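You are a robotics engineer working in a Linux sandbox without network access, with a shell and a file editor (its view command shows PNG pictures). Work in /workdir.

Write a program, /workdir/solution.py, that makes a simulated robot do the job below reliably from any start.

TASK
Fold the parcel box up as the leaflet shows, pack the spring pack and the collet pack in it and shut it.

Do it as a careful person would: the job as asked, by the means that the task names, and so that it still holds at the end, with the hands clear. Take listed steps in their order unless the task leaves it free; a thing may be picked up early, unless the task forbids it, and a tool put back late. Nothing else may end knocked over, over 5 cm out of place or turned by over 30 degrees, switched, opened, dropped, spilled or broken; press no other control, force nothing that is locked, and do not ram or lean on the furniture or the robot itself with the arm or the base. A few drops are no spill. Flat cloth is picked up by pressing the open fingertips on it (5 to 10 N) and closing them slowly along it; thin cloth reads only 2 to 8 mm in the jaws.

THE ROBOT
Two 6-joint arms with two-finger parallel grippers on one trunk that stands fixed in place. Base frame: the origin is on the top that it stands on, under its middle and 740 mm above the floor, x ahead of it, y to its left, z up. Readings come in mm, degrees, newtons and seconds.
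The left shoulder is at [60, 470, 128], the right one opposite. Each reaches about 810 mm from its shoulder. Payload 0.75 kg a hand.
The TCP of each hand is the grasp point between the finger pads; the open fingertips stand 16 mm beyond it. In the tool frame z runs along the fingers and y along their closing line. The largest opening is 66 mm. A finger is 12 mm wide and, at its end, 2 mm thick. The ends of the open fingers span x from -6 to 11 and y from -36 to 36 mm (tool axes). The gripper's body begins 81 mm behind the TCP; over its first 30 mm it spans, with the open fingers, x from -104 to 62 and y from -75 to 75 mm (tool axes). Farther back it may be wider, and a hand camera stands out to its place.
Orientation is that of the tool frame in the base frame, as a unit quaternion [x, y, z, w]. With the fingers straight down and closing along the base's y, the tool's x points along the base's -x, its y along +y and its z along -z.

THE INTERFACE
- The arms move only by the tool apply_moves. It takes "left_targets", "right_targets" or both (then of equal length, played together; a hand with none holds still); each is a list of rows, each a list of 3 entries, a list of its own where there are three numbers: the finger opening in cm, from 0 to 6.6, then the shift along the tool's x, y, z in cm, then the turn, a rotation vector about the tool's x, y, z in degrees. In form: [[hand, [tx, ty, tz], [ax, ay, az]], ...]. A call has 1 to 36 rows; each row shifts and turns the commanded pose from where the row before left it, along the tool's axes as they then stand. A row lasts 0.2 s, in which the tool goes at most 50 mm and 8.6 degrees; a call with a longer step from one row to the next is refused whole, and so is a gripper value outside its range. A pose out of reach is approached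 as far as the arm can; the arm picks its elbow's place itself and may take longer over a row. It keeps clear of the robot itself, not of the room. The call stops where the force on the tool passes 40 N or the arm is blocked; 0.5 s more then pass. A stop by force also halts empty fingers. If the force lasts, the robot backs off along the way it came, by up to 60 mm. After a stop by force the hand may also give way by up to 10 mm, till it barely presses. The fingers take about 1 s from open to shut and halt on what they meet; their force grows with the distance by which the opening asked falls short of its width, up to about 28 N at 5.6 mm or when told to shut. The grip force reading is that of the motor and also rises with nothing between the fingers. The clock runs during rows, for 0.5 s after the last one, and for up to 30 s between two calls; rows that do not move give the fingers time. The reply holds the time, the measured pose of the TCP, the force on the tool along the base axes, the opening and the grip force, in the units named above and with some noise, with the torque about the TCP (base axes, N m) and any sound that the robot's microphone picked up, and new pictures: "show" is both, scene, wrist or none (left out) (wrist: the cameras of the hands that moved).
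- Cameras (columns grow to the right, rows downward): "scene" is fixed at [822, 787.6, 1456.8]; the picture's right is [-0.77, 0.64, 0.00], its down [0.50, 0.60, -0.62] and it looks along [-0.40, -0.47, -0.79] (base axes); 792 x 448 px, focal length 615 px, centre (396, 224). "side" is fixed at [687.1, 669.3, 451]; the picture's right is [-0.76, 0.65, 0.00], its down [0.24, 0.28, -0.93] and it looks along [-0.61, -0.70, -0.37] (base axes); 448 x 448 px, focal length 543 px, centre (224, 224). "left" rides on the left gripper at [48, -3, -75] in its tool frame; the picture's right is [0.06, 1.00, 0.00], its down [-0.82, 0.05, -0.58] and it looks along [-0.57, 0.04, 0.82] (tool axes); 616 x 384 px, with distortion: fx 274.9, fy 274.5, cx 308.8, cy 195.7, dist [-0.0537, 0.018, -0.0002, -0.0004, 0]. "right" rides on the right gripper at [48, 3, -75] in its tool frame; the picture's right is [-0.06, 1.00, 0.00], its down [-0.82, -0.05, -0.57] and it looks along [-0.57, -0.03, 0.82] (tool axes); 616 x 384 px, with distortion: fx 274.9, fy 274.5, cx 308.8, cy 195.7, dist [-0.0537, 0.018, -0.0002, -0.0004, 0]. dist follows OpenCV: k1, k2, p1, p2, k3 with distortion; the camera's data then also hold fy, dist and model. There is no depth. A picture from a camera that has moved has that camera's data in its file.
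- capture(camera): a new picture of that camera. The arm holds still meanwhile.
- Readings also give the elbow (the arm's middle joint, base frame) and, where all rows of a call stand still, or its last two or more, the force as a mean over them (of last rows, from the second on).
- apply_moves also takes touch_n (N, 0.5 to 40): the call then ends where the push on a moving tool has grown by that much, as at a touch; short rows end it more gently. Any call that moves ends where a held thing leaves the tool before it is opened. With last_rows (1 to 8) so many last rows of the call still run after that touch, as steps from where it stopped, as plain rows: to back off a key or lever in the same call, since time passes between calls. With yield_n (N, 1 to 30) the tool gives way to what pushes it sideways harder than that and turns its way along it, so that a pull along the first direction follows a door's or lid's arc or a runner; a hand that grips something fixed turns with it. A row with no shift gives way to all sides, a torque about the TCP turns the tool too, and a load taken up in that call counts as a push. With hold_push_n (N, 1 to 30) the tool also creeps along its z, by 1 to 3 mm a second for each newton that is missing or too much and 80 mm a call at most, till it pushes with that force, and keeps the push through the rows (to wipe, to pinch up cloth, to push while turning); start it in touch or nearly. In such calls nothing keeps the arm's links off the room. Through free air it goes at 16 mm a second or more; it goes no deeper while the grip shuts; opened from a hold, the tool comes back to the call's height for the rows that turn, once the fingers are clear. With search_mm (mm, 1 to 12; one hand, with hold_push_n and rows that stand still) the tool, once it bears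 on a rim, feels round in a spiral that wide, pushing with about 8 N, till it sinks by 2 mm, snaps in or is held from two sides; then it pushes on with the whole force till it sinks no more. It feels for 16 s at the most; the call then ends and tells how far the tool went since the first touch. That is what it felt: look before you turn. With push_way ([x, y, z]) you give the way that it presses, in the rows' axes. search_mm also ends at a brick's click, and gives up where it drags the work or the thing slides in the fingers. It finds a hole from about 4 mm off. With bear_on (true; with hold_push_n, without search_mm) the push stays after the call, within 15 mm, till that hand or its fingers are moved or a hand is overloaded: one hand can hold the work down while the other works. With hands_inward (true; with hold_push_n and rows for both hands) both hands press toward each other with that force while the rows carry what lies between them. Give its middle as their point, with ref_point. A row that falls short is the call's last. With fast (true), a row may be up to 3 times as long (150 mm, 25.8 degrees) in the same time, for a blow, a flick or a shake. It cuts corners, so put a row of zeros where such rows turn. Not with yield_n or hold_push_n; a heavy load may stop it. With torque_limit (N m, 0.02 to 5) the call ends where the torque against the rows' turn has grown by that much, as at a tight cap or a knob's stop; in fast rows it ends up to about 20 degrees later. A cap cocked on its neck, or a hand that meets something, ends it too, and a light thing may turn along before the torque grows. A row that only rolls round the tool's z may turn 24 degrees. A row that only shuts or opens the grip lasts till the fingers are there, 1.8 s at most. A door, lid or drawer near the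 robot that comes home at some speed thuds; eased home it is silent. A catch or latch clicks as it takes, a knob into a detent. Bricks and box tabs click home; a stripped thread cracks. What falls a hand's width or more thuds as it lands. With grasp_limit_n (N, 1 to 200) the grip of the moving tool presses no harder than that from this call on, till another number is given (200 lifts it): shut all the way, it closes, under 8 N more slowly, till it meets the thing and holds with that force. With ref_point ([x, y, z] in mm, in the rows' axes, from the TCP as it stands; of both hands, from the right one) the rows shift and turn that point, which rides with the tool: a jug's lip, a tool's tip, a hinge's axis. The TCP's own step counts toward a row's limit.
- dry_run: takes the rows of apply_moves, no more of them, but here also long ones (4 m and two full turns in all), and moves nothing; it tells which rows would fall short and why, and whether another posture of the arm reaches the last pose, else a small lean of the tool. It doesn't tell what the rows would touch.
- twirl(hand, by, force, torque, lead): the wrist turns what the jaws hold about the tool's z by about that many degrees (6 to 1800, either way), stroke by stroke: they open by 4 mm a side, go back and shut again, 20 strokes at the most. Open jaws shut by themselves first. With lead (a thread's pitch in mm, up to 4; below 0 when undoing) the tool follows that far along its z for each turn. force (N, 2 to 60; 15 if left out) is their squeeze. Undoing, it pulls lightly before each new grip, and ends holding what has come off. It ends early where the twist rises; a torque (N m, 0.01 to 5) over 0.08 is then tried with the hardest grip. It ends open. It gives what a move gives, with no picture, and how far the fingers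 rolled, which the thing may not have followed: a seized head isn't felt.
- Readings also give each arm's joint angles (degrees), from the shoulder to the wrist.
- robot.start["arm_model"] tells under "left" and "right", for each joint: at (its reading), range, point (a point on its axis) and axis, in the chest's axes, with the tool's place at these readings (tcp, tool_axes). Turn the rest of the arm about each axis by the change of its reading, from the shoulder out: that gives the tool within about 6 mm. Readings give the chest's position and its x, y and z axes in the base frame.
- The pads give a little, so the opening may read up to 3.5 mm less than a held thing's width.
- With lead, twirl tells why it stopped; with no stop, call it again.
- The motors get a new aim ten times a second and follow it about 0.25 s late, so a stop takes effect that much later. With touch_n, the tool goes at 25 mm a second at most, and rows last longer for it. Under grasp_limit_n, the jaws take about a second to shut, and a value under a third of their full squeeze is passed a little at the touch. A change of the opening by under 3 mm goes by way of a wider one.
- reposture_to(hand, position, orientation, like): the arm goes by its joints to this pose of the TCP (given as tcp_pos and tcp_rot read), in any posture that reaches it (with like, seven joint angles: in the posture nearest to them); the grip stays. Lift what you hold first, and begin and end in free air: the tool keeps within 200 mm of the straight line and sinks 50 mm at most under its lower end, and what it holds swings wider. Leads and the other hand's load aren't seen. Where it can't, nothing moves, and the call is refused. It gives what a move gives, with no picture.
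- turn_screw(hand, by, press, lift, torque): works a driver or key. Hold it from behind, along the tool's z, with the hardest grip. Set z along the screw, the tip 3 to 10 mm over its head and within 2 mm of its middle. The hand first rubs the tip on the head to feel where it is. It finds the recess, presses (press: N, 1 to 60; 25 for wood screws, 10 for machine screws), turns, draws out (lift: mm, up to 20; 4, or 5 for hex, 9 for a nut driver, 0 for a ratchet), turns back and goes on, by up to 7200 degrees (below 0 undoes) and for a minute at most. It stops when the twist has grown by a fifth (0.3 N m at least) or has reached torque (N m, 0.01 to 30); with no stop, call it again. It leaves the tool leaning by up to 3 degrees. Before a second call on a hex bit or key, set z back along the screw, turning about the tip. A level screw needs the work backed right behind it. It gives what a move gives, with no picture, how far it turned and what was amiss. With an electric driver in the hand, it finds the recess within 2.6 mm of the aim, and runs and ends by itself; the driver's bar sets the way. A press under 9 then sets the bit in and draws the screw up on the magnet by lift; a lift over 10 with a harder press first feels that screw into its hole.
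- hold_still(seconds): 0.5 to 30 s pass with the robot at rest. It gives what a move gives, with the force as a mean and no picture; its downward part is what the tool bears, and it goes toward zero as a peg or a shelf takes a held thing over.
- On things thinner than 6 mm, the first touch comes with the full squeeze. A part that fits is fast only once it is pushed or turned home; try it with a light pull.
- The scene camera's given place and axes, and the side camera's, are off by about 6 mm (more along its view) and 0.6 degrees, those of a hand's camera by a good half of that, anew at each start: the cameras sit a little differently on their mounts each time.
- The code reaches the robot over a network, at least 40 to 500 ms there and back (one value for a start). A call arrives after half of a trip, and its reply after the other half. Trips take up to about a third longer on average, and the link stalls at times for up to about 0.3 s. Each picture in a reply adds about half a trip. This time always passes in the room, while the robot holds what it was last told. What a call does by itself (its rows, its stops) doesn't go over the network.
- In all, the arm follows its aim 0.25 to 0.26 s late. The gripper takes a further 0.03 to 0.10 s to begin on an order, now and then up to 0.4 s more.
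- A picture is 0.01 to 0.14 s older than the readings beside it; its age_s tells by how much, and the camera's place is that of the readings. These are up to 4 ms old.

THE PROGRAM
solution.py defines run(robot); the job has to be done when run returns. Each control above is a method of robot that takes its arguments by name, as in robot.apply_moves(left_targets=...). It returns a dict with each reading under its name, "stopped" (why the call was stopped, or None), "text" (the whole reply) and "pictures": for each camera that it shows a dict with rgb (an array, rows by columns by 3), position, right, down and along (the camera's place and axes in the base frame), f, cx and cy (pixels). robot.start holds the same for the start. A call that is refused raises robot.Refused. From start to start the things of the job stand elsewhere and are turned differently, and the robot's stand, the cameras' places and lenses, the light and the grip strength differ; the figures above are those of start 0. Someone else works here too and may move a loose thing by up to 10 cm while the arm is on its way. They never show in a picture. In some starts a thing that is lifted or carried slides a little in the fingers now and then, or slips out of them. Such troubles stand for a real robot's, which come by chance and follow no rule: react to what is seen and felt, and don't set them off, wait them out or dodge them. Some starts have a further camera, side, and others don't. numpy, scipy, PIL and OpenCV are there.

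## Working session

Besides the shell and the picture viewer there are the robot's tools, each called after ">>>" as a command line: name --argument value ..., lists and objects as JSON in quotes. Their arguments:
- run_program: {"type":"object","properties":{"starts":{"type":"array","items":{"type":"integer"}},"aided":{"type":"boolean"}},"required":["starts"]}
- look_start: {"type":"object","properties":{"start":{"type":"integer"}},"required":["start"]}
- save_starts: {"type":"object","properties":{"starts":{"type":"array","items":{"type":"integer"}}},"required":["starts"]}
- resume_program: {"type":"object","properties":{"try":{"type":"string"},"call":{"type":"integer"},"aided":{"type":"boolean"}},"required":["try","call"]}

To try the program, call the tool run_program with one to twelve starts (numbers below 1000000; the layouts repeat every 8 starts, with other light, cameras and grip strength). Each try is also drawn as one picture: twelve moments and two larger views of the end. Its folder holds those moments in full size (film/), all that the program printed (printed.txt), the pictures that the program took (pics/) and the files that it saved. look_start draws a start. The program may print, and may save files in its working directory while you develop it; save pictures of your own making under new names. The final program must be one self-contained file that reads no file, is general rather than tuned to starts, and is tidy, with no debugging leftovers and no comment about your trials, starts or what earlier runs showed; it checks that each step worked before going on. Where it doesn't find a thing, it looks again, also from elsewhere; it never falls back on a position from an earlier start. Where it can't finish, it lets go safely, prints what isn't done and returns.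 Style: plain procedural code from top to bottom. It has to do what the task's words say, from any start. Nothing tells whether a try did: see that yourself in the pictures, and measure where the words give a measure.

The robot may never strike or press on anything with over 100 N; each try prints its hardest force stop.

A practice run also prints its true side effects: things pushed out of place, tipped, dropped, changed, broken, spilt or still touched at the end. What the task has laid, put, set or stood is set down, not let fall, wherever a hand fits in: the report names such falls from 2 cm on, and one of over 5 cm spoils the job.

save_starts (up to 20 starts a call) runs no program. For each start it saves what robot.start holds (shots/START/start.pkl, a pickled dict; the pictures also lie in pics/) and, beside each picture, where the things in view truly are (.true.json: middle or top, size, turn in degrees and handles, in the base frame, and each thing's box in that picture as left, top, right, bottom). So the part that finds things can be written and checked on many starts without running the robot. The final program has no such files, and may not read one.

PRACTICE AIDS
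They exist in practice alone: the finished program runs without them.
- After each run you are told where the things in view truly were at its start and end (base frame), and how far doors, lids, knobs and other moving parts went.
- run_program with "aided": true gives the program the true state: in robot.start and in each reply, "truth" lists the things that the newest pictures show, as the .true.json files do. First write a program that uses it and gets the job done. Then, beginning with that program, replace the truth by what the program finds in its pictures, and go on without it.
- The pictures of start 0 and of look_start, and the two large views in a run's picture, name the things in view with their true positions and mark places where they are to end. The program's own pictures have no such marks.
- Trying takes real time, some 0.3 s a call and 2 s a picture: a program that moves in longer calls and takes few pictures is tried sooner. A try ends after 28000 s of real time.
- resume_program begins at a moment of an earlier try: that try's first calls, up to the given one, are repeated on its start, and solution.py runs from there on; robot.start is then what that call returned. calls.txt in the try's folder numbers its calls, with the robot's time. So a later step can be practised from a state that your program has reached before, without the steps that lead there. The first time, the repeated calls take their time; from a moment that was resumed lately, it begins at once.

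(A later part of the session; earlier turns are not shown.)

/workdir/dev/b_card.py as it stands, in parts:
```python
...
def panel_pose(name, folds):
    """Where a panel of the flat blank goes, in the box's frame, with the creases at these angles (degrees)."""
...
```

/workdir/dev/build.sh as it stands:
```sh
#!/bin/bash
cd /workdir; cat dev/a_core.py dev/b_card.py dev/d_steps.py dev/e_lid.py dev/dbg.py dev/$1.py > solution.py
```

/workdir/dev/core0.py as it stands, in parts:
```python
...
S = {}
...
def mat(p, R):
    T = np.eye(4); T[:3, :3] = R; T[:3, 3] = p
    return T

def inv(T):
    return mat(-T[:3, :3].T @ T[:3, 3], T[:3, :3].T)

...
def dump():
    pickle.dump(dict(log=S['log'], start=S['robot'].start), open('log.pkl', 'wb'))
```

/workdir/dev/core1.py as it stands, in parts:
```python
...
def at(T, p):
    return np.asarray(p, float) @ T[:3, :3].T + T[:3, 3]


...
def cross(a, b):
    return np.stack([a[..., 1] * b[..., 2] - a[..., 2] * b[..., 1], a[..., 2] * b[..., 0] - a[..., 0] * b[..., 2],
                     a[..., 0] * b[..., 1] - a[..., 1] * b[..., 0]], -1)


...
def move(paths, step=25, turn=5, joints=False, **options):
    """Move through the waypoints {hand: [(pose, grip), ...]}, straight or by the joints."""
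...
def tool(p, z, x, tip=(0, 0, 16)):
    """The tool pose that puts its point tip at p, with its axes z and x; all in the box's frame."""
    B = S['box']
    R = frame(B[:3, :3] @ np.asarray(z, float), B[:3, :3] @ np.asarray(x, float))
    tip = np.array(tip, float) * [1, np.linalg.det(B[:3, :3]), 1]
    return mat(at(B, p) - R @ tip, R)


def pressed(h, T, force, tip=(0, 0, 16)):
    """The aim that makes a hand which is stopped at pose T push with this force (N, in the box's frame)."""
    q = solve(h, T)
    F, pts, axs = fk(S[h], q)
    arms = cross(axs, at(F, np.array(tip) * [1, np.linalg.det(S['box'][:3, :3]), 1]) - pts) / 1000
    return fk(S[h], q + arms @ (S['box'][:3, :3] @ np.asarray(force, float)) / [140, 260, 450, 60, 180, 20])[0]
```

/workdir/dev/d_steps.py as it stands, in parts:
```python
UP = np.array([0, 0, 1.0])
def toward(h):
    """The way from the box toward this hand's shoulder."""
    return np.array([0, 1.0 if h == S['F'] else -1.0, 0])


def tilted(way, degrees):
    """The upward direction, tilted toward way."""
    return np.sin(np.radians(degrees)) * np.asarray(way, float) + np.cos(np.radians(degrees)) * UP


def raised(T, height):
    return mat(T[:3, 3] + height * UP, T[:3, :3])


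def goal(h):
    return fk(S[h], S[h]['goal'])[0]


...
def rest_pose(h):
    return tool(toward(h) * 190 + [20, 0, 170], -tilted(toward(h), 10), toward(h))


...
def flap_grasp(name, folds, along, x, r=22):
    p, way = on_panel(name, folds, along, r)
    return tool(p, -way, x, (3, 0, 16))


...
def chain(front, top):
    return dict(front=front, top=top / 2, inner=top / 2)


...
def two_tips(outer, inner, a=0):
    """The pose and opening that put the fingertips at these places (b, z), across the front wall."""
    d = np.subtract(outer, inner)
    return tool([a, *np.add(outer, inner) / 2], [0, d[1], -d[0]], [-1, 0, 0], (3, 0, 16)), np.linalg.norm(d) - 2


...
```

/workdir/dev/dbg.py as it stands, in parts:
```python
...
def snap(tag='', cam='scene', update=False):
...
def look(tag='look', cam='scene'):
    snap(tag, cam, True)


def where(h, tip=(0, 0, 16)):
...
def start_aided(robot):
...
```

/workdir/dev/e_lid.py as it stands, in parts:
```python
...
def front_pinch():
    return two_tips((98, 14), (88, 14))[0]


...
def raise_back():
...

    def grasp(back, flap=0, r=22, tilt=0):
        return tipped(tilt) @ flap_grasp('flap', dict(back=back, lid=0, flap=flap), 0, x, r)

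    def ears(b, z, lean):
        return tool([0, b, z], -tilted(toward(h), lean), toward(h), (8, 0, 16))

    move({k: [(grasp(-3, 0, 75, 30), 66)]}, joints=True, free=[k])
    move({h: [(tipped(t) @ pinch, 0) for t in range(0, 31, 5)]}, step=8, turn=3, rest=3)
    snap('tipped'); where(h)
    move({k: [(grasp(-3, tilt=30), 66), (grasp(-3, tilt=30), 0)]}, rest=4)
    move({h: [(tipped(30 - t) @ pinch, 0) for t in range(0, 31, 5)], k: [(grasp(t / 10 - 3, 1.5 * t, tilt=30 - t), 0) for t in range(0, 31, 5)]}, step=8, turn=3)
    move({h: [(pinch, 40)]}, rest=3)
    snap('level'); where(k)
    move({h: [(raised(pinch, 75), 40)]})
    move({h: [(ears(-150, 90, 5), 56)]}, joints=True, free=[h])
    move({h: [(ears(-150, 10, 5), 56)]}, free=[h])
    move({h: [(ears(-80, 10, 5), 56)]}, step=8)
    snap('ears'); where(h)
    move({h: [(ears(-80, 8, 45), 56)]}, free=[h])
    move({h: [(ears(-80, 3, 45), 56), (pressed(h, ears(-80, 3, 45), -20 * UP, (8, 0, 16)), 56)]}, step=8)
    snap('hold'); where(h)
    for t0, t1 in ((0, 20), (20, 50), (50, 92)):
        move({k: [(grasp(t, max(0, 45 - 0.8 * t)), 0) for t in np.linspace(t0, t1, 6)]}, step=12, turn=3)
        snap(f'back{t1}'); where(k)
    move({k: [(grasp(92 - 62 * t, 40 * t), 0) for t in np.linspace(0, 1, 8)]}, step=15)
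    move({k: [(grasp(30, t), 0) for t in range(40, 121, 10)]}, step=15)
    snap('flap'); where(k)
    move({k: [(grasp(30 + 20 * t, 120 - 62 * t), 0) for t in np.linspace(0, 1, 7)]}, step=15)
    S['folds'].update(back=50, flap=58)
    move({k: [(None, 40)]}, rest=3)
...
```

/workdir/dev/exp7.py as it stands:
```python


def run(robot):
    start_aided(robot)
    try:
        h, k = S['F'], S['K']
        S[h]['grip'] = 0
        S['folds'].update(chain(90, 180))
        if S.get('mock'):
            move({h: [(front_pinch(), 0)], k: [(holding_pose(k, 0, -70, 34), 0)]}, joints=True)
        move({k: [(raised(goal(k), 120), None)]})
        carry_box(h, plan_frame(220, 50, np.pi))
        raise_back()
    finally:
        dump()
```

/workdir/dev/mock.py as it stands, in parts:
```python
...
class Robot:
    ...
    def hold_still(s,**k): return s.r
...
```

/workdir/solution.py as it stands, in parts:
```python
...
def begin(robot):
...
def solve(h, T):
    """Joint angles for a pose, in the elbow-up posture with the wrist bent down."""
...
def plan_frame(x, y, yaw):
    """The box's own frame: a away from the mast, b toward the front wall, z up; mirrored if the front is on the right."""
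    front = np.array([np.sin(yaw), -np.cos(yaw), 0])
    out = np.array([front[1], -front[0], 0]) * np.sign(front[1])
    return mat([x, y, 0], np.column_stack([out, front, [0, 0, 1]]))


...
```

>>> resume_program --try "030_start2" --call 212 --aided true

```text
start 2: the program ran to its end; ended at 462 s after 32 calls; force stops 1, the hardest at 51 N; side effects: none; picture: runs/032_start2/film.png
truly, at the start (base frame, mm): parcel box middle [190.0, -6.0, 2.0], turned 177.0 degrees; spring pack middle [42.0, 240.0, 9.0], turned -176.0 degrees; parcel box inside top [190.0, -8.0, 3.0], turned 177.0 degrees; collet pack middle [198.0, 307.0, 9.0], turned -153.0 degrees; parcel box left lid wing middle [284.0, -257.0, 2.0], turned to 0.0 degrees (shut 90.0, open 0.0); parcel box lid flap middle [170.0, -360.0, 2.0], turned to 0.0 degrees (shut 90.0, open 0.0); parcel box inner wall middle [201.0, 176.0, 2.0], turned to -0.0 degrees (shut 90.0, open 0.0); parcel box lid middle [176.0, -247.0, 2.0], turned to 0.0 degrees (shut 90.0, open 0.0); parcel box wall top middle [199.0, 147.0, 2.0], turned to -0.0 degrees (shut 90.0, open 0.0); parcel box left front ear middle [315.0, 110.0, 2.0], turned to -0.0 degrees (shut 90.0, open 0.0); parcel box front wall middle [197.0, 117.0, 2.0], turned to -0.0 degrees (shut 90.0, open 0.0); parcel box left back ear middle [301.0, -135.0, 2.0], turned to 0.0 degrees (shut 90.0, open 0.0); parcel box right front ear middle [79.0, 123.0, 2.0], turned to -0.0 degrees (shut 90.0, open 0.0); parcel box right lid wing middle [68.0, -244.0, 2.0], turned to 0.0 degrees (shut 90.0, open 0.0)
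truly, at the end (base frame, mm): parcel box middle [221.0, 60.0, 2.0], turned 180.0 degrees; spring pack middle [42.0, 240.0, 9.0], turned -176.0 degrees; parcel box inside top [221.0, 58.0, 3.0], turned 180.0 degrees; collet pack middle [198.0, 307.0, 9.0], turned -153.0 degrees; parcel box left back ear middle [284.0, -38.0, 29.0], turned to 80.4 degrees (shut 90.0, open 0.0); parcel box right back ear middle [157.0, -38.0, 29.0], turned to 80.4 degrees (shut 90.0, open 0.0); parcel box left side middle [313.0, 60.0, 28.0], turned to 88.7 degrees (shut 90.0, open 0.0); parcel box right side middle [129.0, 60.0, 28.0], turned to 88.7 degrees (shut 90.0, open 0.0); parcel box back wall middle [221.0, -61.0, 12.0], turned to 22.1 degrees (shut 90.0, open 0.0); parcel box wall top middle [221.0, 153.0, 55.0], turned to 80.5 degrees (shut 90.0, open 0.0); parcel box inner wall middle [221.0, 150.0, 30.0], turned to 98.6 degrees (shut 90.0, open 0.0); parcel box front wall middle [221.0, 157.0, 28.0], turned to 89.5 degrees (shut 90.0, open 0.0); parcel box left front ear middle [284.0, 153.0, 29.0], turned to 89.6 degrees (shut 90.0, open 0.0); parcel box lid flap middle [220.0, -262.0, 107.0], turned to 58.1 degrees (shut 90.0, open 0.0); parcel box lid middle [220.0, -172.0, 53.0], turned to -1.8 degrees (shut 90.0, open 0.0); parcel box left lid wing middle [328.0, -175.0, 55.0], turned to 0.2 degrees (shut 90.0, open 0.0)
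truly, parts that move: parcel box left lid wing turns from 90 (shut) to 0 (open) degrees: 0 at the start, 0 to 0.2 on the way, 0.2 at the end; parcel box lid flap turns from 90 (shut) to 0 (open) degrees: 0 at the start, -0.1 to 116.3 on the way, 58.1 at the end; parcel box inner wall turns from 90 (shut) to 0 (open) degrees: -0 at the start, -0.4 to 108.5 on the way, 98.6 at the end; parcel box lid turns from 90 (shut) to 0 (open) degrees: 0 at the start, -1.8 to 10 on the way, -1.8 at the end; parcel box wall top turns from 90 (shut) to 0 (open) degrees: -0 at the start, -0.4 to 126 on the way, 80.5 at the end; parcel box left front ear turns from 90 (shut) to 0 (open) degrees: -0 at the start, -2.6 to 143.8 on the way, 89.6 at the end; parcel box front wall turns from 90 (shut) to 0 (open) degrees: -0 at the start, -0.9 to 96.1 on the way, 89.5 at the end; parcel box left back ear turns from 90 (shut) to 0 (open) degrees: 0 at the start, -2.6 to 142.4 on the way, 80.4 at the end
[1] start (218.6,-55.0,-0.5)  e++=90 e+-=70 front=90 inner=101 s+=89 s-=89 top=80
[6] tipped (218.9,62.6,0.4) tilt30 e--=70
   l at[ -0.1 102.6  14.6] off[-1.9  2.   0.2] F[ 5.5 -6.6 -4.2] g8.1
[10] level (220.7,53.9,0.6)  flap=42 inner=99
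   r at[   5.  -346.8   19.1] off[2.  1.3 2. ] F[ 0.2 -3.   9. ] g2.0
[15] ears (220.8,54.0,0.6)  e+-=113 e--=115
   l at[  0.4 -89.3  13.2] off[ 0.4 -1.3  2.5] F[  3.9 -14.2  -0.2] g56.3
[18] hold (222.4,54.4,0.3)  e+-=129 e--=125
   l at[  1.8 -85.    8.9] off[  5.9 -10.1  27. ] F[ 1.   0.3 19.8] g55.6
[20] back20 (221.8,53.8,-0.0)  back=14 flap=25 lid=7
   r at[   3.3 -330.5  100.6] off[0.3 2.3 1.7] F[ 1.3  9.5 -3. ] g1.8
[22] back50 (221.4,53.4,0.3)  back=41 flap=5 lid=9
   r at[   2.3 -262.5  198.4] off[-0.7 -1.6 -1.9] F[-4.8 -3.5  0.7] g2.2
[24] back92 (221.6,53.6,0.3)  back=82 flap=-0
   r at[  1.9 -90.  263.1] off[-1.1 -2.4  3.7] F[ -4.9 -13.3  -5. ] g2.2
[27] flap (221.4,53.6,0.3)  back=28 flap=116 lid=1
   r at[   3.2 -278.8  130. ] off[ 0.2  3.1 -0.5] F[-1.4 -1.8 -3.8] g2.1
[32] back (220.8,60.0,-0.0)  back=22 e+-=80 e--=80 flap=58 lid=-2
```

```bash
cd /workdir; python3 - <<'EOF'
s=open('dev/e_lid.py').read()
a=s.index("    for t0, t1 in ((0, 20), (20, 50), (50, 92)):")
s=s[:a]+'''    for t0, t1 in ((0, 50), (50, 92)):
        move({k: [(grasp(t, max(0, 45 - 0.8 * t), lid=min(10, t / 2)), 0) for t in np.linspace(t0, t1, 8)]}, step=12, turn=3)
        snap(f'back{t1}'); where(k)
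    move({k: [(grasp(92 - 62 * t, 40 * t), 0) for t in np.linspace(0, 1, 8)]}, step=15)
    move({k: [(grasp(30, t), 0) for t in range(40, 121, 10)]}, step=15)
    snap('flap'); where(k)
    move({k: [(grasp(30, t), 0) for t in range(110, 59, -10)]}, step=15)
    S['folds'].update(back=30, flap=58)
    move({k: [(None, 40)]}, rest=3)
    move({k: [(grasp(30, 58, 70), 40)]})
    look('back')
    for s in (1, -1):
        crease_wing(s)
    move({h: [(ears(-80, 12, 45), 56)]}, step=8)
    move({h: [(ears(-50, 30, 35), 30), (ears(-20, 90, 20), 30)]})
    look('wings')


def crease_wing(s, most=120):
    k, name = S['K'], ('wing', s)
    slant = np.radians(50)

    def grasp(angle, back=0):
        P = panel_pose(name, {**S['folds'], name: angle})
        z = np.array([-s * np.sin(slant), np.cos(slant), 0])
        x = np.array([-s * np.cos(slant), -np.sin(slant), 0])
        return tool(at(P, np.array([s * 108, -250, 1.5]) - back * z), P[:3, :3] @ z, P[:3, :3] @ x, (3, 0, 16))

    move({k: [(raised(grasp(0, 70), 60), 50)]}, joints=True, free=[k])
    move({k: [(grasp(0, 60), 50)]}, free=[k])
    move({k: [(grasp(0), 50), (grasp(0), 0)]}, step=12, rest=4)
    snap('wing'); where(k)
    move({k: [(grasp(t), 0) for t in range(10, most + 1, 10)]}, turn=6)
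    snap('over'); where(k)
    move({k: [(grasp(t), 0) for t in range(most - 10, 59, -10)]}, turn=6)
    S['folds'][name] = 60
    move({k: [(None, 30)]}, rest=3)
    move({k: [(grasp(60, 90), 30)]})
    look('wing')
'''
s=s.replace("def grasp(back, flap=0, r=22, tilt=0):","def grasp(back, flap=0, r=22, tilt=0, lid=0):").replace("dict(back=back, lid=0, flap=flap)","dict(back=back, lid=lid, flap=flap)")
open('dev/e_lid.py','w').write(s)
EOF
dev/build.sh exp7; Q=1 FOLDS="side=89 ear=80" python3 dev/mock.py 2 219,-55,179.5 | tail -32
```

```text
1 ('l', array([69., 28., 89.,  0., 63., 69.])) ('r', array([ 56.,   6., 135.,  63.,  20., -90.]))
1 run:718 r.fing-e+-=-1 l.fing-front=-1 l.fing-top=-1 l.fing-inner=-1 r.fing-base=1
2 ('r', array([ 56., -10., 125.,  29.,  39., -53.]))
3 ('l', array([ 63.,  13., 114.,   0.,  54.,  63.]))
4 ('r', array([ -7., -36., 139.,  62.,  90., -15.]))
5 ('l', array([ 52.,   2., 137.,  48.,  24.,  11.]))
6 ('r', array([ 10., -34., 143.,  67.,  73., -13.]))
7 ('l', array([ 63.,  13., 114.,   0.,  54.,  63.])) ('r', array([  7.,  -7., 159.,  69.,  49., -51.]))
8 ('l', array([ 63.,  13., 114.,   0.,  54.,  63.]))
9 ('l', array([ 63.,   6., 107.,   0.,  67.,  63.]))
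10 ('l', array([ 74.,  57.,  20.,   1.,  97., -16.]))
11 ('l', array([ 74.,  56.,  38.,   1.,  81., -16.]))
12 ('l', array([ 72.,  38.,  72.,   2.,  66., -19.]))
13 ('l', array([ 66.,  24., 111.,  81.,  17., -99.]))
14 ('l', array([  66.,   24.,  111.,   84.,   17., -101.]))
15 ('r', array([ 50., -19., 112.,  17.,  68.,  47.]))Traceback (most recent call last):
  File "/workdir/dev/mock.py", line 73, in <module>
    M.run(R); print('calls',R.n,'time',round(R.t))
    ~~~~~^^^
  File "/workdir/solution.py", line 721, in run
    raise_back()
    ~~~~~~~~~~^^
  File "/workdir/solution.py", line 583, in raise_back
    move({k: [(grasp(t, max(0, 45 - 0.8 * t), lid=min(10, t / 2)), 0) for t in np.linspace(t0, t1, 8)]}, step=12, turn=3)
    ~~~~^^^^^^^^^^^^^^^^^^^^^^^^^^^^^^^^^^^^^^^^^^^^^^^^^^^^^^^^^^^^^^^^^^^^^^^^^^^^^^^^^^^^^^^^^^^^^^^^^^^^^^^^^^^^^^^^^
  File "/workdir/solution.py", line 235, in move
    raise RuntimeError(f'IKMISS {h} {miss:.0f} {np.degrees(q).round()}')
RuntimeError: IKMISS right 7 [ 71.  51.   2.  -4. 126.  69.]
```

```bash
cd /workdir; sed -i 's/max(0, 45 - 0.8 \* t), lid/45 - 0.6 * t, lid/; s/ears(-150, 90, 5)/ears(-145, 80, 10)/; s/ears(-150, 10, 5)/ears(-145, 10, 10)/; s/ears(-80, 10, 5)/ears(-80, 10, 10)/' dev/e_lid.py; sed -i 's/plan_frame(220, 50/plan_frame(220, 40/' dev/exp7.py
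dev/build.sh exp7; Q=1 FOLDS="side=89 ear=80" python3 dev/mock.py 2 219,-55,179.5 2>&1| tail -32
```

```text
14 ('l', array([ 66.,  26., 109.,  81.,  17., -98.]))
15 ('r', array([ 54., -15., 106.,   9.,  77.,  53.]))
16 ('r', array([ 71.,  34.,  31.,  -1., 117.,  70.]))
17 ('r', array([ 38., -27., 132.,  18.,  63.,  32.]))
18 ('r', array([ 69.,  25.,  93., -21., 119.,  68.]))
19 ('r', array([ 52., -16., 121.,   0.,  75.,  52.]))
20 ('r', array([ 52., -16., 121.,   0.,  75.,  52.]))
21 ('r', array([ 51., -19., 114.,   1.,  83.,  50.]))
22 ('r', array([ 14.,  36.,  75.,  55., 117., -13.]))
23 ('r', array([ 15.,  40.,  80.,  52., 111., -21.]))
24 ('r', array([ 20.,  37.,  91.,  54., 102., -24.]))
25 ('r', array([ 58.,  -6., 125., -19.,  39., -37.]))
25 crease_wing:614 r.cam-flap=-0
26 ('r', array([ 36.,  16.,  96.,  24.,  80., -44.]))
26 crease_wing:616 r.cam-flap=2
27 ('r', array([ 36.,  16.,  96.,  24.,  80., -44.]))
28 ('r', array([ 31.,  16.,  80.,  23.,  97., -42.]))
29 ('r', array([144., -13., 146., -64.,  90.,  22.]))
29 crease_wing:610 r.fing-w-=3 r.wrist-behind=-23 r.big-behind=-10
30 ('r', array([141.,   0., 151., -68.,  81.,  38.]))
30 crease_wing:611 r.big-behind=-25 r.wrist-behind=-38 r.arm-behind=-9 r.motor-behind=3
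31 ('r', array([125.,   4., 153., -83.,  73.,  42.]))
31 crease_wing:612 r.big-behind=-19 r.motor-behind=10 r.wrist-behind=-32 r.arm-behind=-3
32 ('r', array([ 56.,  -5., 124.,  29.,  66., -30.]))
32 crease_wing:614 r.wrist-behind=5 r.cam-flap=-0
33 ('r', array([ 95., -14., 134., -30.,  53.,   4.]))
33 crease_wing:616 r.cam-flap=2
34 ('r', array([ 95., -14., 134., -30.,  53.,   4.]))
35 ('r', array([104., -23., 125., -27.,  73.,   3.]))
36 ('l', array([ 66.,  25., 109.,  76.,  17., -93.]))
37 ('l', array([ 67.,  15.,  96.,  10.,  51., -28.]))
calls 37 time 111
```

```bash
cd /workdir; python3 - <<'EOF'
s=open('dev/e_lid.py').read()
s=s.replace("k: [(grasp(t / 10 - 3, 1.5 * t, tilt=30 - t), 0) for t in range(0, 31, 5)]","k: [(grasp(t / 5 - 3, 0.7 * t, tilt=30 - t, lid=t / 6), 0) for t in range(0, 31, 5)]")
a=s.index("    for t0, t1 in ((0, 50), (50, 92)):"); b=s.index("    move({h: [(ears(-80, 12, 45), 56)]}")
s=s[:a]+'''    for t0, t1 in ((3, 50), (50, 92)):
        move({k: [(grasp(t, 21 - 0.34 * t, lid=min(10, 5 + t / 4)), 0) for t in np.linspace(t0, t1, 8)]}, step=12, turn=3)
        snap(f'back{t1}'); where(k)
    move({k: [(grasp(92 - 60 * t, 10 * t - 10, lid=10 - 12 * t), 0) for t in np.linspace(0, 1, 8)]}, step=15)
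    S['folds'].update(back=30, flap=0)
    move({k: [(None, 40)]}, rest=3)
    move({k: [(grasp(30, 0, 70), 40)]})
    look('back')
    for s in (1, -1):
        crease_wing(s)
    back, lid = S['folds']['back'], S['folds']['lid']
    move({k: [(grasp(back, 0, 80, lid=lid), 50)]}, joints=True, free=[k])
    move({k: [(grasp(back, lid=lid), 50), (grasp(back, lid=lid), 0)]}, rest=4)
    move({k: [(grasp(30, t), 0) for t in range(10, 121, 10)]}, step=15)
    snap('flap'); where(k)
    move({k: [(grasp(30, t), 0) for t in range(110, 59, -10)]}, step=15)
    S['folds'].update(flap=58)
    move({k: [(None, 40)]}, rest=3)
    move({k: [(grasp(30, 58, 70), 40)]})
'''+s[b:]
s=s.replace("slant = np.radians(50)","slant = np.radians(35)").replace("[s * 108, -250, 1.5]","[s * 108, -286, 1.5]").replace("most=120","most=115")
open('dev/e_lid.py','w').write(s)
EOF
dev/build.sh exp7; Q=1 FOLDS="side=89 ear=80" python3 dev/mock.py 2 219,-55,179.5 2>&1| tail -34
```

```text
10 ('l', array([ 74.,  50.,  36.,   3.,  84., -16.]))
11 ('l', array([ 74.,  51.,  47.,   3.,  72., -17.]))
12 ('l', array([ 72.,  37.,  75.,   4.,  59., -20.]))
13 ('l', array([ 66.,  25., 109.,  78.,  17., -95.]))
14 ('l', array([ 66.,  26., 109.,  81.,  17., -98.]))
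15 ('r', array([ 48., -21., 114.,  18.,  68.,  44.]))
16 ('r', array([ 70.,  34.,  31.,  -1., 117.,  70.]))
17 ('r', array([  1., -25., 153.,  66.,  71., -34.]))
18 ('r', array([  1., -25., 153.,  66.,  71., -34.]))
19 ('r', array([-13., -28., 150.,  58.,  85., -34.]))
20 ('r', array([  6.,  20.,  92.,  54., 107., -17.]))
21 ('r', array([  7.,  25.,  98.,  52., 100., -26.]))
22 ('r', array([ 14.,  24., 106.,  56.,  92., -28.]))
23 ('r', array([ 40., -14., 129.,  19.,  39., -76.]))
24 ('r', array([ 28.,   3., 111.,  33.,  69., -58.]))
25 ('r', array([ 28.,   3., 111.,  33.,  69., -58.]))
26 ('r', array([ 19.,   2.,  98.,  32.,  88., -54.]))
27 ('r', array([157., -41., 155., -61.,  94.,  10.]))
28 ('r', array([153., -28., 163., -65.,  81.,  27.]))
29 ('r', array([127., -20., 166., -87.,  63.,  33.]))
30 ('r', array([ 54., -24., 138.,  31.,  55., -38.]))
31 ('r', array([ 86., -33., 145., -19.,  41., -10.]))
32 ('r', array([ 86., -33., 145., -19.,  41., -10.]))
33 ('r', array([102., -47., 138., -25.,  66.,  -3.]))
34 ('r', array([-16., -28., 149.,  56.,  87., -34.]))
34 raise_back:593 r.fing-flap=1
35 ('r', array([  1., -25., 153.,  66.,  71., -34.]))
36 ('r', array([ 69.,  25.,  93., -21., 119.,  68.]))
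37 ('r', array([ 52., -16., 121.,   0.,  75.,  52.]))
38 ('r', array([ 52., -16., 121.,   0.,  75.,  52.]))
39 ('r', array([ 51., -19., 114.,   1.,  83.,  50.]))
40 ('l', array([ 66.,  25., 109.,  76.,  17., -93.]))
41 ('l', array([ 67.,  15.,  96.,  10.,  51., -28.]))
calls 41 time 119
```

```bash
cd /workdir; python3 - <<'EOF'
s=open('dev/e_lid.py').read()
s=s.replace("    move({k: [(grasp(back, 0, 80, lid=lid), 50)]}, joints=True, free=[k])\n","    move({k: [(raised(grasp(back, 0, 80, lid=lid), 80), 50)]}, joints=True, free=[k])\n    move({k: [(grasp(back, 0, 70, lid=lid), 50)]}, free=[k])\n")
open('dev/e_lid.py','w').write(s)
EOF
dev/build.sh exp7; FOLDS="side=89 ear=80" python3 dev/mock.py 2 219,-55,179.5 2>&1| tail
```

```text
1 run:725 r.fing-e+-=-1 l.fing-front=-1 l.fing-top=-1 l.fing-inner=-1 r.fing-base=1
calls 42 time 121
```

>>> resume_program --try "030_start2" --call 212 --aided true

```text
start 2: the program ran to its end; ended at 518 s after 57 calls; force stops 0; side effects: none; picture: runs/033_start2/film.png
truly, at the start (base frame, mm): parcel box middle [190.0, -6.0, 2.0], turned 177.0 degrees; spring pack middle [42.0, 240.0, 9.0], turned -176.0 degrees; parcel box inside top [190.0, -8.0, 3.0], turned 177.0 degrees; collet pack middle [198.0, 307.0, 9.0], turned -153.0 degrees; parcel box left lid wing middle [284.0, -257.0, 2.0], turned to 0.0 degrees (shut 90.0, open 0.0); parcel box lid flap middle [170.0, -360.0, 2.0], turned to 0.0 degrees (shut 90.0, open 0.0); parcel box inner wall middle [201.0, 176.0, 2.0], turned to -0.0 degrees (shut 90.0, open 0.0); parcel box lid middle [176.0, -247.0, 2.0], turned to 0.0 degrees (shut 90.0, open 0.0); parcel box wall top middle [199.0, 147.0, 2.0], turned to -0.0 degrees (shut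 90.0, open 0.0); parcel box left front ear middle [315.0, 110.0, 2.0], turned to -0.0 degrees (shut 90.0, open 0.0); parcel box front wall middle [197.0, 117.0, 2.0], turned to -0.0 degrees (shut 90.0, open 0.0); parcel box left back ear middle [301.0, -135.0, 2.0], turned to 0.0 degrees (shut 90.0, open 0.0); parcel box right front ear middle [79.0, 123.0, 2.0], turned to -0.0 degrees (shut 90.0, open 0.0); parcel box right lid wing middle [68.0, -244.0, 2.0], turned to 0.0 degrees (shut 90.0, open 0.0)
truly, at the end (base frame, mm): parcel box middle [224.0, 60.0, 2.0], turned 180.0 degrees; spring pack middle [42.0, 240.0, 9.0], turned -176.0 degrees; parcel box inside top [224.0, 58.0, 3.0], turned 180.0 degrees; collet pack middle [198.0, 307.0, 9.0], turned -153.0 degrees; parcel box lid flap middle [223.0, -244.0, 138.0], turned to 57.3 degrees (shut 90.0, open 0.0); parcel box left back ear middle [287.0, -38.0, 29.0], turned to 80.9 degrees (shut 90.0, open 0.0); parcel box right back ear middle [160.0, -38.0, 29.0], turned to 80.9 degrees (shut 90.0, open 0.0); parcel box back wall middle [224.0, -62.0, 12.0], turned to 23.4 degrees (shut 90.0, open 0.0); parcel box left side middle [316.0, 59.0, 28.0], turned to 88.7 degrees (shut 90.0, open 0.0); parcel box right side middle [132.0, 60.0, 28.0], turned to 88.7 degrees (shut 90.0, open 0.0); parcel box wall top middle [224.0, 153.0, 55.0], turned to 80.4 degrees (shut 90.0, open 0.0); parcel box inner wall middle [224.0, 149.0, 30.0], turned to 98.7 degrees (shut 90.0, open 0.0); parcel box front wall middle [224.0, 156.0, 28.0], turned to 89.5 degrees (shut 90.0, open 0.0); parcel box lid middle [223.0, -165.0, 69.0], turned to 7.3 degrees (shut 90.0, open 0.0); parcel box left lid wing middle [322.0, -159.0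, 86.0], turned to 54.3 degrees (shut 90.0, open 0.0); parcel box right lid wing middle [124.0, -159.0, 86.0], turned to 54.2 degrees (shut 90.0, open 0.0)
truly, parts that move: parcel box left lid wing turns from 90 (shut) to 0 (open) degrees: 0 at the start, 0 to 107.8 on the way, 54.3 at the end; parcel box lid flap turns from 90 (shut) to 0 (open) degrees: 0 at the start, -5.6 to 116.8 on the way, 57.3 at the end; parcel box inner wall turns from 90 (shut) to 0 (open) degrees: -0 at the start, -0 to 100.6 on the way, 98.7 at the end; parcel box lid turns from 90 (shut) to 0 (open) degrees: 0 at the start, -1.5 to 20.1 on the way, 7.3 at the end; parcel box wall top turns from 90 (shut) to 0 (open) degrees: -0 at the start, -0 to 80.4 on the way, 80.4 at the end; parcel box left front ear turns from 90 (shut) to 0 (open) degrees: -0 at the start, -0 to -0 on the way, -0 at the end; parcel box front wall turns from 90 (shut) to 0 (open) degrees: -0 at the start, -0 to 89.7 on the way, 89.5 at the end; parcel box left back ear turns from 90 (shut) to 0 (open) degrees: 0 at the start, 0 to 132 on the way, 80.9 at the end
[1] start (218.6,-55.0,-0.5)  e+-=70 e--=70 front=90 inner=101 s+=89 s-=89 top=80
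[6] tipped (219.4,55.6,0.3) tilt29 back=-3
   l at[  0.2 102.7  15.1] off[-1.6  2.   0.7] F[ 5.2 -6.5 -4.2] g8.1
[10] level (219.8,42.0,0.6)  back=2 flap=20 inner=99 lid=6
   r at[   3.4 -349.4   40.3] off[ 0.4  0.6 -0.1] F[ 1.  -0.8  4.9] g2.0
[15] ears (219.6,42.0,0.5)  e+-=120 e--=119
   l at[  0.3 -89.3  12.8] off[ 0.3 -1.4  1.4] F[  3.1 -12.3  -0.5] g56.3
[18] hold (221.8,42.0,-0.0)  e+-=127 e--=126
   l at[  1.1 -85.4   8.8] off[  5.3 -10.7  27.7] F[-1.8  2.7 21.4] g56.6
[20] back50 (221.8,42.0,-0.0)  back=46 flap=5 lid=14
   r at[   2.6 -233.9  219.8] off[-0.4 -2.1 -0.5] F[-4.  -6.2 -1.2] g1.8
[22] back92 (222.4,42.4,0.3)  back=82 flap=-6 lid=20
   r at[  2.5 -60.1 259.2] off[-0.5 -4.   3.7] F[ -6.7 -21.4  -5.1] g2.3
[26] back (222.6,42.2,0.2)  back=26 flap=-1 lid=6
[30] wing (222.6,42.2,0.2) 
   r at[ 111.4 -259.2   97.2] off[0.9 0.5 3.3] F[8.2 0.1 0. ] g2.0
[32] over (222.6,42.2,0.2)  lid=7 w+=108
   r at[  80.3 -249.6  113.4] off[ 1.3 -1.2  0.6] F[ 6.5  2.4 -0.1] g2.0
[36] wing (222.6,42.2,0.2)  back=24 w+=54
[40] wing (222.6,42.0,0.2) 
   r at[-109.9 -260.2   91.5] off[ 0.6 -0.2 -1.5] F[-2.6 -2.8  2.8] g1.9
[42] over (222.6,41.6,0.3)  w-=108
   r at[ -77.2 -245.5  114.1] off[1.8 3.  2.3] F[-1.5  2.  -4.7] g2.0
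[46] wing (222.4,41.6,0.3)  w-=54
[51] flap (222.4,42.4,0.3)  flap=117 lid=10
   r at[   3.8 -280.1  130.7] off[0.8 1.8 0.2] F[-2.1 -6.6  0.3] g2.0
[57] wings (223.8,59.6,-0.1)  e+-=81 e--=81 flap=57 lid=7
```

```bash
cd /workdir; tail -3 runs/033_start2/calls.txt; head -5 runs/033_start2/calls.txt; python3 dev/film.py last scene 6 57 2 3 0.6; cat shots/2/pics/000_scene.true.json | head -c 1500
```

```text
267 515.8 s apply_moves
268 518.0 s apply_moves
269 518.0 s capture
1 0.1 s capture
2 5.2 s apply_moves
3 6.6 s apply_moves
4 8.1 s apply_moves
5 10.5 s apply_moves
runs/033_start2 9
{"time_s": 0.0, "things": [{"name": "parcel box", "centre": [190.0, -6.0, 2.0], "size": [183.0, 193.0, 3.0], "yaw": 177.0, "tilt": 0, "foot_top_z": [0.0, 3.0], "box": [311, 208, 434, 312]}, {"name": "spring pack", "centre": [42.0, 240.0, 9.0], "size": [110.0, 45.0, 18.0], "yaw": -176.0, "tilt": 0, "foot_top_z": [0.0, 18.0], "box": [373, 143, 419, 177]}, {"name": "parcel box inside", "top": [190.0, -8.0, 3.0], "size": [156.0, 156.0], "yaw": 177.0}, {"name": "collet pack", "centre": [198.0, 307.0, 9.0], "size": [75.0, 45.0, 18.0], "yaw": -153.0, "tilt": 0, "foot_top_z": [0.0, 18.0], "box": [445, 164, 479, 187]}, {"name": "parcel box left lid wing", "centre": [284.0, -257.0, 2.0], "handles": [[299.0, -270.0, 2.0]], "moves": "turns", "axis": [-0.06, -1.0, 0.0], "pivot": [263.0, -252.0, 2.0], "now": 0.0, "shut_open": [90.0, 0.0], "box": [276, 329, 349, 401]}, {"name": "parcel box lid flap", "centre": [170.0, -360.0, 2.0], "handles": [[169.0, -375.0, 2.0]], "moves": "turns", "axis": [-1.0, 0.06, 0.0], "pivot": [171.0, -338.0, 2.0], "now": 0.0, "shut_open": [90.0, 0.0], "box": [208, 333, 271, 405]}, {"name": "parcel box inner wall", "centre": [201.0, 176.0, 2.0], "handles": [[202.0, 194.0, 2.0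]], "moves": "turns", "axis": [1.0, -0.06, 0.0], "pivot": [199.0, 150.0, 2.0], "now": -0.0, "shut_open": [90.0, 0.0], "box": [394, 184, 464, 238]}, {"name": "parcel box lid", "centre": [176.0, -247.0, 2.0], "moves": "turns", "axis": [-1.0, 0.06, 0.0], "pivot": [181.0, -155.0, 2.0], "now": 0.0, 
```

View /workdir/m.png

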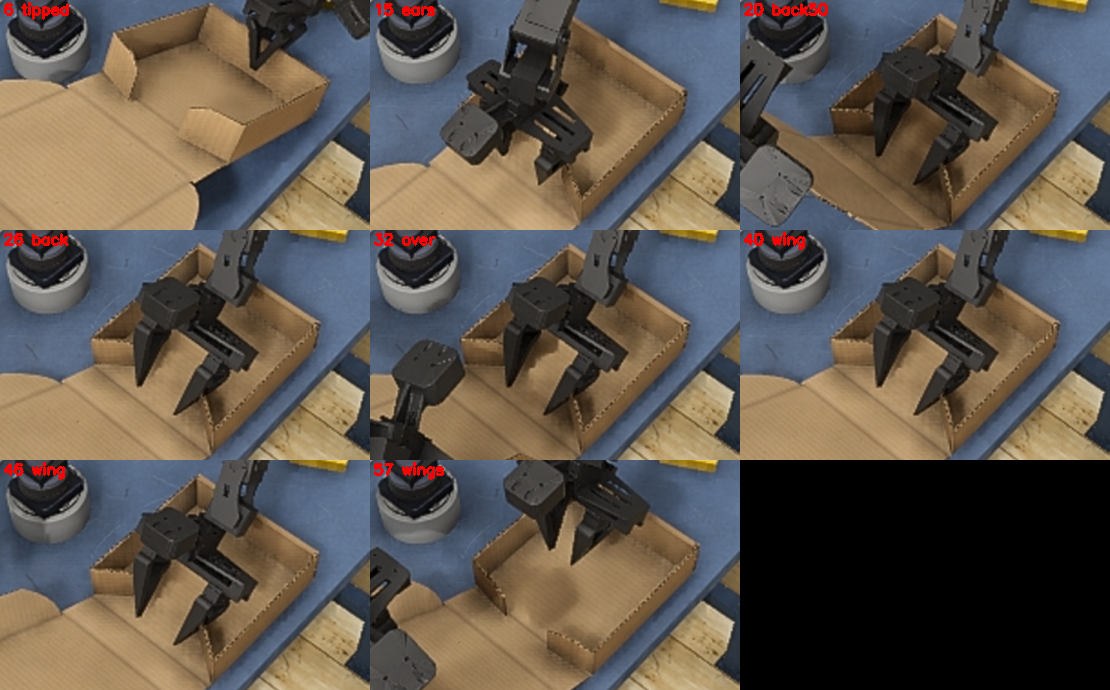

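```bash
cd /workdir; python3 - <<'EOF'
s=open('dev/e_lid.py').read()
s=s.replace("""    move({h: [(ears(-80, 12, 45), 56)]}, step=8)
    move({h: [(ears(-50, 30, 35), 30), (ears(-20, 90, 20), 30)]})
""","""    move({h: [(ears(-80, 3, 45), 10), (ears(-80, 14, 45), 10)]}, step=8)
    move({h: [(ears(-50, 40, 35), 10), (ears(-20, 90, 20), 10)]})
""")
s+='''

def pack(place, yaw, b):
    h = S['F']
    B = S['box']
    p = at(inv(B), [*place, 0])
    long = B[:3, :3].T @ [np.cos(yaw), np.sin(yaw), 0]
    x = -long * np.sign(long[0])
    grasp, put = tool(p + 3 * UP, -UP, x, (3, 0, 16)), tool([0, b, 6], -UP, [-1, 0, 0], (3, 0, 16))
    move({h: [(raised(grasp, 90), 66)]}, joints=True, free=[h])
    move({h: [(raised(grasp, 25), 66)]}, free=[h])
    move({h: [(grasp, 66), (grasp, 0)]}, step=12, rest=3)
    where(h)
    move({h: [(raised(grasp, 85), 0), (raised(put, 80), 0), (raised(put, 10), 0)]}, free=[h])
    move({h: [(put, 0), (put, 54)]}, step=5, rest=3)
    where(h)
    move({h: [(raised(put, 85), 54)]})
    look('packed')


def lid_frame(back, lid):
    """The lid's frame: origin in the middle of its crease, y along it toward the flap, z out of its outer face."""
    return panel_pose('lid', dict(back=back, lid=lid)) @ mat([0, -149.5, 1.5], np.diag([1.0, -1, -1]))


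def shut_lid():
    h, k = S['F'], S['K']

    def lid_at(angle):
        back = min(90, angle - np.interp(angle, [30, 115], [7, 28])) if angle < 118 else 90
        return lid_frame(back, angle - back)

    def corner(angle, a, off=0, force=0):
        L, slant = lid_at(angle), np.radians(np.interp(angle, [30, 115, 150], [65, 20, -10]))
        line, out = np.array([0.87, 0, -0.49]), np.array([0.49, 0, 0.87])
        z = -np.cos(slant) * out - np.sin(slant) * np.array([0, 1, 0])
        T = tool(at(L, np.array([a, 148, off - 28]) - 30 * line), L[:3, :3] @ z, L[:3, :3] @ np.cross(line, z) * np.sign(np.cross(z, line)[1]), (3, 0, 16))
        return (pressed(k, T, [-force, 0, 0]) if force else T), 60

    def finger(angle, a, force=0):
        T = tool(at(lid_at(angle), [-a, 142, -28]), [0.47, -0.62, -0.62], [-1, 0, 0], (-2, 0, 16))
        return (pressed(h, T, [force, 0, 0]) if force else T), 0

    pinch = front_pinch()
    start = S['folds']['back'] + S['folds']['lid']
    move({h: [(raised(pinch, 80), 36)], k: [(raised(goal(k), 60), None)]}, free=[h])
    T = corner(start, 118, 25)[0]
    away = mat(T[:3, 3] - 70 * T[:3, 2], T[:3, :3])
    move({k: [(raised(away, 120), 60)]}, joints=True, free=[k])
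    move({k: [(away, 60), (T, 60)], h: [(pinch, 36), (pinch, 0)]}, rest=3)
    snap('under'); where(k)
    for t0, t1 in ((start - 3, 50), (50, 80), (80, 115)):
        move({k: [corner(t, 118) for t in np.linspace(t0, t1, 6)]}, step=15, turn=4)
        snap(f'lid{t1}'); where(k)
    move({h: [(pinch, 36)]}, rest=3)
    snap('alone')
    T = finger(115, 135)[0]
    away = mat(T[:3, 3] - 60 * T[:3, 2], T[:3, :3])
    move({h: [(raised(pinch, 60), 36)]})
    move({h: [(away, 0)]}, joints=True, free=[h])
    move({h: [finger(115, 122)]}, free=[h])
    snap('beside')
    move({h: [finger(115, 108), finger(115, 84, 5)], k: [corner(115, 108), corner(115, 84, 0, 5)]}, step=6, rest=2)
    snap('squeezed', 'side'); where(h); where(k)
    for t0, t1 in ((115, 130), (130, 140), (140, 152)):
        angles = np.linspace(t0, t1, 4)
        move({h: [finger(t, 84, 5) for t in angles], k: [corner(t, 84, 0, 5) for t in angles]}, step=8, turn=3)
        snap(f'lid{t1}', 'side'); where(h); where(k)
    move({h: [finger(152, 90), finger(152, 115)], k: [corner(152, 90), corner(152, 100)]}, step=8)
    look('wings in', 'side')


def tuck_flap():
    h, k = S['F'], S['K']

    def astride(angle, l, off=0, force=0):
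        L = lid_frame(90, angle)
        T, gap = two_tips(at(L, [0, l, off - 17])[1:], at(L, [0, 143, off + 1.5])[1:])
        return (pressed(h, T, [0, -force, 0]) if force else T), min(66, gap + 1)

    def behind(b, force=0, up=0):
        T = tool([0, b, 44 + up], -tilted(toward(k), 40), toward(k), (-2, 0, 16))
        return (pressed(k, T, [0, force, 0]) if force else T), 50

    angle = S['folds']['lid'] + S['folds']['back'] - 90
    move({h: [(raised(goal(h), 90), None)]})
    move({h: [astride(angle, 208, 60)]}, joints=True, free=[h])
    move({h: [astride(angle, 208), astride(68, 208)]}, step=10)
    snap('astride', 'side'); where(h)
    move({k: [(raised(goal(k), 50), None)]})
    move({k: [behind(-130, 0, 70)]}, joints=True, free=[k])
    move({k: [behind(-115), behind(-99)]}, step=12)
    snap('behind', 'side'); where(k)
    move({h: [astride(70, 197), astride(70, 179, 0, 8)], k: [behind(-98), behind(-98, 8)]}, step=4, rest=4)
    snap('flap', 'side'); where(h); where(k)
    for t in (76, 82):
        move({h: [astride(t, 179, 0, 8)]}, step=5, rest=2)
        snap(f'lid{t}', 'side'); where(h)
    move({h: [astride(82, 185), astride(82, 208)], k: [behind(-98), behind(-99)]}, step=4, rest=3)
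    snap('in', 'side')
    T, gap = astride(90, 208)
    move({h: [(T, gap), (pressed(h, T, -10 * UP), gap)]}, step=5, rest=2)
    snap('home', 'side'); where(h)
    move({h: [(T, gap), astride(90, 208, 15), astride(90, 208, 90)], k: [behind(-100), behind(-120), behind(-130, 0, 90)]})
    snap('shut', 'side')
    S['robot'].hold_still(seconds=5)
    look('shut')
'''
open('dev/e_lid.py','w').write(s)
EOF
cat > dev/exp8.py <<'EOF'


def run(robot):
    start_aided(robot)
    try:
        h, k = S['F'], S['K']
        if S.get('mock'):
            S['folds'].update(chain(90, 180))
            move({h: [(rest_pose(h), 0)], k: [(flap_grasp('flap', {}, 0, [-1, 0, 0], 70), 0)]}, joints=True)
        pack((42, 240), np.radians(4), -33)
        pack((198, 307), np.radians(27), 33)
        shut_lid()
        if S.get('mock'):
            S['folds'].update({'back': 90, 'lid': 62, ('wing', 1): 88, ('wing', -1): 88})
        tuck_flap()
    finally:
        dump()
EOF
dev/build.sh exp8; Q=1 FOLDS="side=89 ear=80 back=23 lid=7 wing=54 flap=57" python3 dev/mock.py 2 224,60,180 2>&1| tail -62
```

```text
1 ('l', array([ 45., -18., 118.,   7.,  74., -47.])) ('r', array([ 52., -17., 113.,   2.,  81.,  51.]))
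2 ('l', array([ 94., -19., 133.,   0.,  66.,  98.]))
3 ('l', array([ 94., -12., 141.,   0.,  51.,  98.]))
4 ('l', array([ 94.,  -7., 143.,   0.,  44.,  98.]))
5 ('l', array([69., 30., 85.,  0., 65., 69.]))
6 ('l', array([69., 31., 86.,  0., 64., 69.]))
7 ('l', array([69., 25., 78.,  0., 77., 69.]))
8 ('l', array([ 49., -23., 136.,   0.,  67.,  76.]))
9 ('l', array([ 49., -15., 144.,   0.,  51.,  76.]))
10 ('l', array([ 49., -10., 146.,   0.,  44.,  76.]))
11 ('l', array([ 66.,  20., 102.,   0.,  58.,  66.]))
12 ('l', array([ 66.,  21., 103.,   0.,  56.,  66.]))
13 ('l', array([66., 14., 95.,  0., 71., 66.]))
14 ('l', array([ 62.,   4., 108.,   0.,  68.,  62.])) ('r', array([ 52., -17., 102.,   2.,  93.,  52.]))
15 ('r', array([  -5.,    3.,  124.,   74.,   99., -154.]))
Traceback (most recent call last):
  File "/workdir/dev/mock.py", line 73, in <module>
    M.run(R); print('calls',R.n,'time',round(R.t))
    ~~~~~^^^
  File "/workdir/solution.py", line 834, in run
    shut_lid()
    ~~~~~~~~^^
  File "/workdir/solution.py", line 677, in shut_lid
    move({k: [(away, 60), (T, 60)], h: [(pinch, 36), (pinch, 0)]}, rest=3)
    ~~~~^^^^^^^^^^^^^^^^^^^^^^^^^^^^^^^^^^^^^^^^^^^^^^^^^^^^^^^^^^^^^^^^^^
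  File "/workdir/solution.py", line 235, in move
    raise RuntimeError(f'IKMISS {h} {miss:.0f} {np.degrees(q).round()}')
RuntimeError: IKMISS right 6 [  -5.   21.  129.   72.   92. -175.]
```

```bash
cd /workdir; cat > dev/kin.py <<'EOF'
import sys,pickle,importlib.util,numpy as np
sp=importlib.util.spec_from_file_location('sol','solution.py'); M=importlib.util.module_from_spec(sp); sp.loader.exec_module(M)
class R: start=pickle.load(open('shots/2/start.pkl','rb'))
M.begin(R); S=M.S; S['F'],S['K']=M.HANDS; S['folds']={k:0. for k in M.PANELS}
for h in M.HANDS: S[h]['lim'][5]=[-5,5]
globals().update({k:getattr(M,k) for k in dir(M) if not k.startswith('__')})
EOF
cat > /tmp/t.py <<'EOF'
exec(open('dev/kin.py').read())
print(np.degrees(S['left']['lim']).round().tolist())
for y0 in (60,0):
  S['box']=plan_frame(224,y0,np.pi)
  for sg in (1,-1):
    print(y0,sg)
    for angle in (30,50,80,115,150):
        back = min(90, angle - np.interp(angle, [30, 115], [7, 28])) if angle < 118 else 90
        L, slant = lid_frame(back,angle-back), np.radians(np.interp(angle, [30, 115, 150], [65, 20, -10]))
        line, out = np.array([0.87, 0, -0.49]), np.array([0.49, 0, 0.87])
        z = -np.cos(slant) * out - np.sin(slant) * np.array([0, 1, 0])
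        T = tool(at(L, np.array([118, 148, - 28]) - 30 * line), L[:3, :3] @ z, sg*L[:3, :3] @ np.cross(line, z) * np.sign(np.cross(z, line)[1]), (3, 0, 16))
        print(angle,np.degrees(solve('right',T)).round(), T[:3,3].round())
EOF
python3 /tmp/t.py
```

```text
[[-175.0, 175.0], [-104.0, 70.0], [2.0, 178.0], [-175.0, 175.0], [-105.0, 126.0], [-286.0, 286.0]]
60 1
30 [  10.   18.  131.   84.   84. -174.] [ 318. -222.  113.]
50 [  19.    9.  121.   78.   78. -148.] [ 319. -177.  164.]
80 [  34.   13.   97.   64.   74. -110.] [321. -86. 206.]
115 [ 47.  35.  58.  49.  81. -70.] [323.  28. 196.]
150 [ 51.  52.  39.  49.  81. -49.] [324.  91. 129.]
60 -1
30 [ 10.  19. 130.  84.  84.   5.] [ 321. -222.  107.]
50 [ 19.  10. 121.  78.  78.  31.] [ 322. -178.  158.]
80 [34. 13. 97. 64. 74. 69.] [323. -89. 201.]
115 [ 46.  34.  60.  49.  81. 109.] [324.  24. 191.]
150 [ 51.  51.  43.  49.  80. 129.] [323.  87. 126.]
0 1
30 [  -1.   17.  132.   75.   90. -176.] [ 318. -282.  113.]
50 [   9.    7.  124.   72.   85. -151.] [ 319. -237.  164.]
80 [  26.    8.  104.   62.   79. -115.] [ 321. -146.  206.]
115 [ 42.  25.  74.  50.  81. -78.] [323. -32. 196.]
150 [ 47.  39.  63.  50.  77. -61.] [324.  31. 129.]
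0 -1
30 [ -1.  19. 131.  75.  90.   4.] [ 321. -282.  107.]
50 [  9.   8. 124.  71.  85.  28.] [ 322. -238.  158.]
80 [ 26.   8. 105.  62.  79.  64.] [ 323. -149.  201.]
115 [ 41.  25.  76.  50.  80. 101.] [324. -36. 191.]
150 [ 47.  38.  65.  51.  76. 118.] [323.  27. 126.]
```

```bash
cd /workdir; python3 - <<'EOF'
s=open('dev/e_lid.py').read()
a=s.index("    def corner(angle"); b=s.index("    def finger(angle, a, force=0)")
s=s[:a]+'''    def corner(angle, a, off=0, force=0):
        L = lid_at(angle)
        slant, dive = np.radians([np.interp(angle, [30, 115, 150], [62, 20, -10]), np.interp(angle, [30, 80], [48, 27])])
        line, out = np.array([np.cos(dive), 0, -np.sin(dive)]), np.array([np.sin(dive), 0, np.cos(dive)])
        z = -np.cos(slant) * out - np.sin(slant) * np.array([0, 1, 0])
        T = tool(at(L, np.array([a - 66 * line[0], 148, off + 1.5]) + 33 * line), L[:3, :3] @ z, L[:3, :3] @ np.cross(z, line) * -np.sign(np.cross(z, line)[1]), (3, 0, 16))
        return (pressed(k, T, [-force, 0, 0]) if force else T), 66

'''+s[b:]
s=s.replace("corner(start, 118, 25)","corner(start, 120, 25)").replace("corner(t, 118)","corner(t, 120)").replace("(raised(away, 120), 60)","(raised(away, 120), 66)").replace("[(away, 60), (T, 60)]","[(away, 66), (T, 66)]")
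open('dev/e_lid.py','w').write(s)
EOF
dev/build.sh exp8; Q=1 FOLDS="side=89 ear=80 back=23 lid=7 wing=54 flap=57" python3 dev/mock.py 2 224,60,180 2>&1| tail -n +14
```

```text
14 ('l', array([ 62.,   4., 108.,   0.,  68.,  62.])) ('r', array([ 52., -17., 102.,   2.,  93.,  52.]))
15 ('r', array([  -1.,    8.,  112.,   70.,  103., -166.]))
Traceback (most recent call last):
  File "/workdir/dev/mock.py", line 73, in <module>
    M.run(R); print('calls',R.n,'time',round(R.t))
    ~~~~~^^^
  File "/workdir/solution.py", line 835, in run
    shut_lid()
    ~~~~~~~~^^
  File "/workdir/solution.py", line 678, in shut_lid
    move({k: [(away, 66), (T, 66)], h: [(pinch, 36), (pinch, 0)]}, rest=3)
    ~~~~^^^^^^^^^^^^^^^^^^^^^^^^^^^^^^^^^^^^^^^^^^^^^^^^^^^^^^^^^^^^^^^^^^
  File "/workdir/solution.py", line 235, in move
    raise RuntimeError(f'IKMISS {h} {miss:.0f} {np.degrees(q).round()}')
RuntimeError: IKMISS right 9 [  -1.   16.  117.   68.   99. -175.]
```

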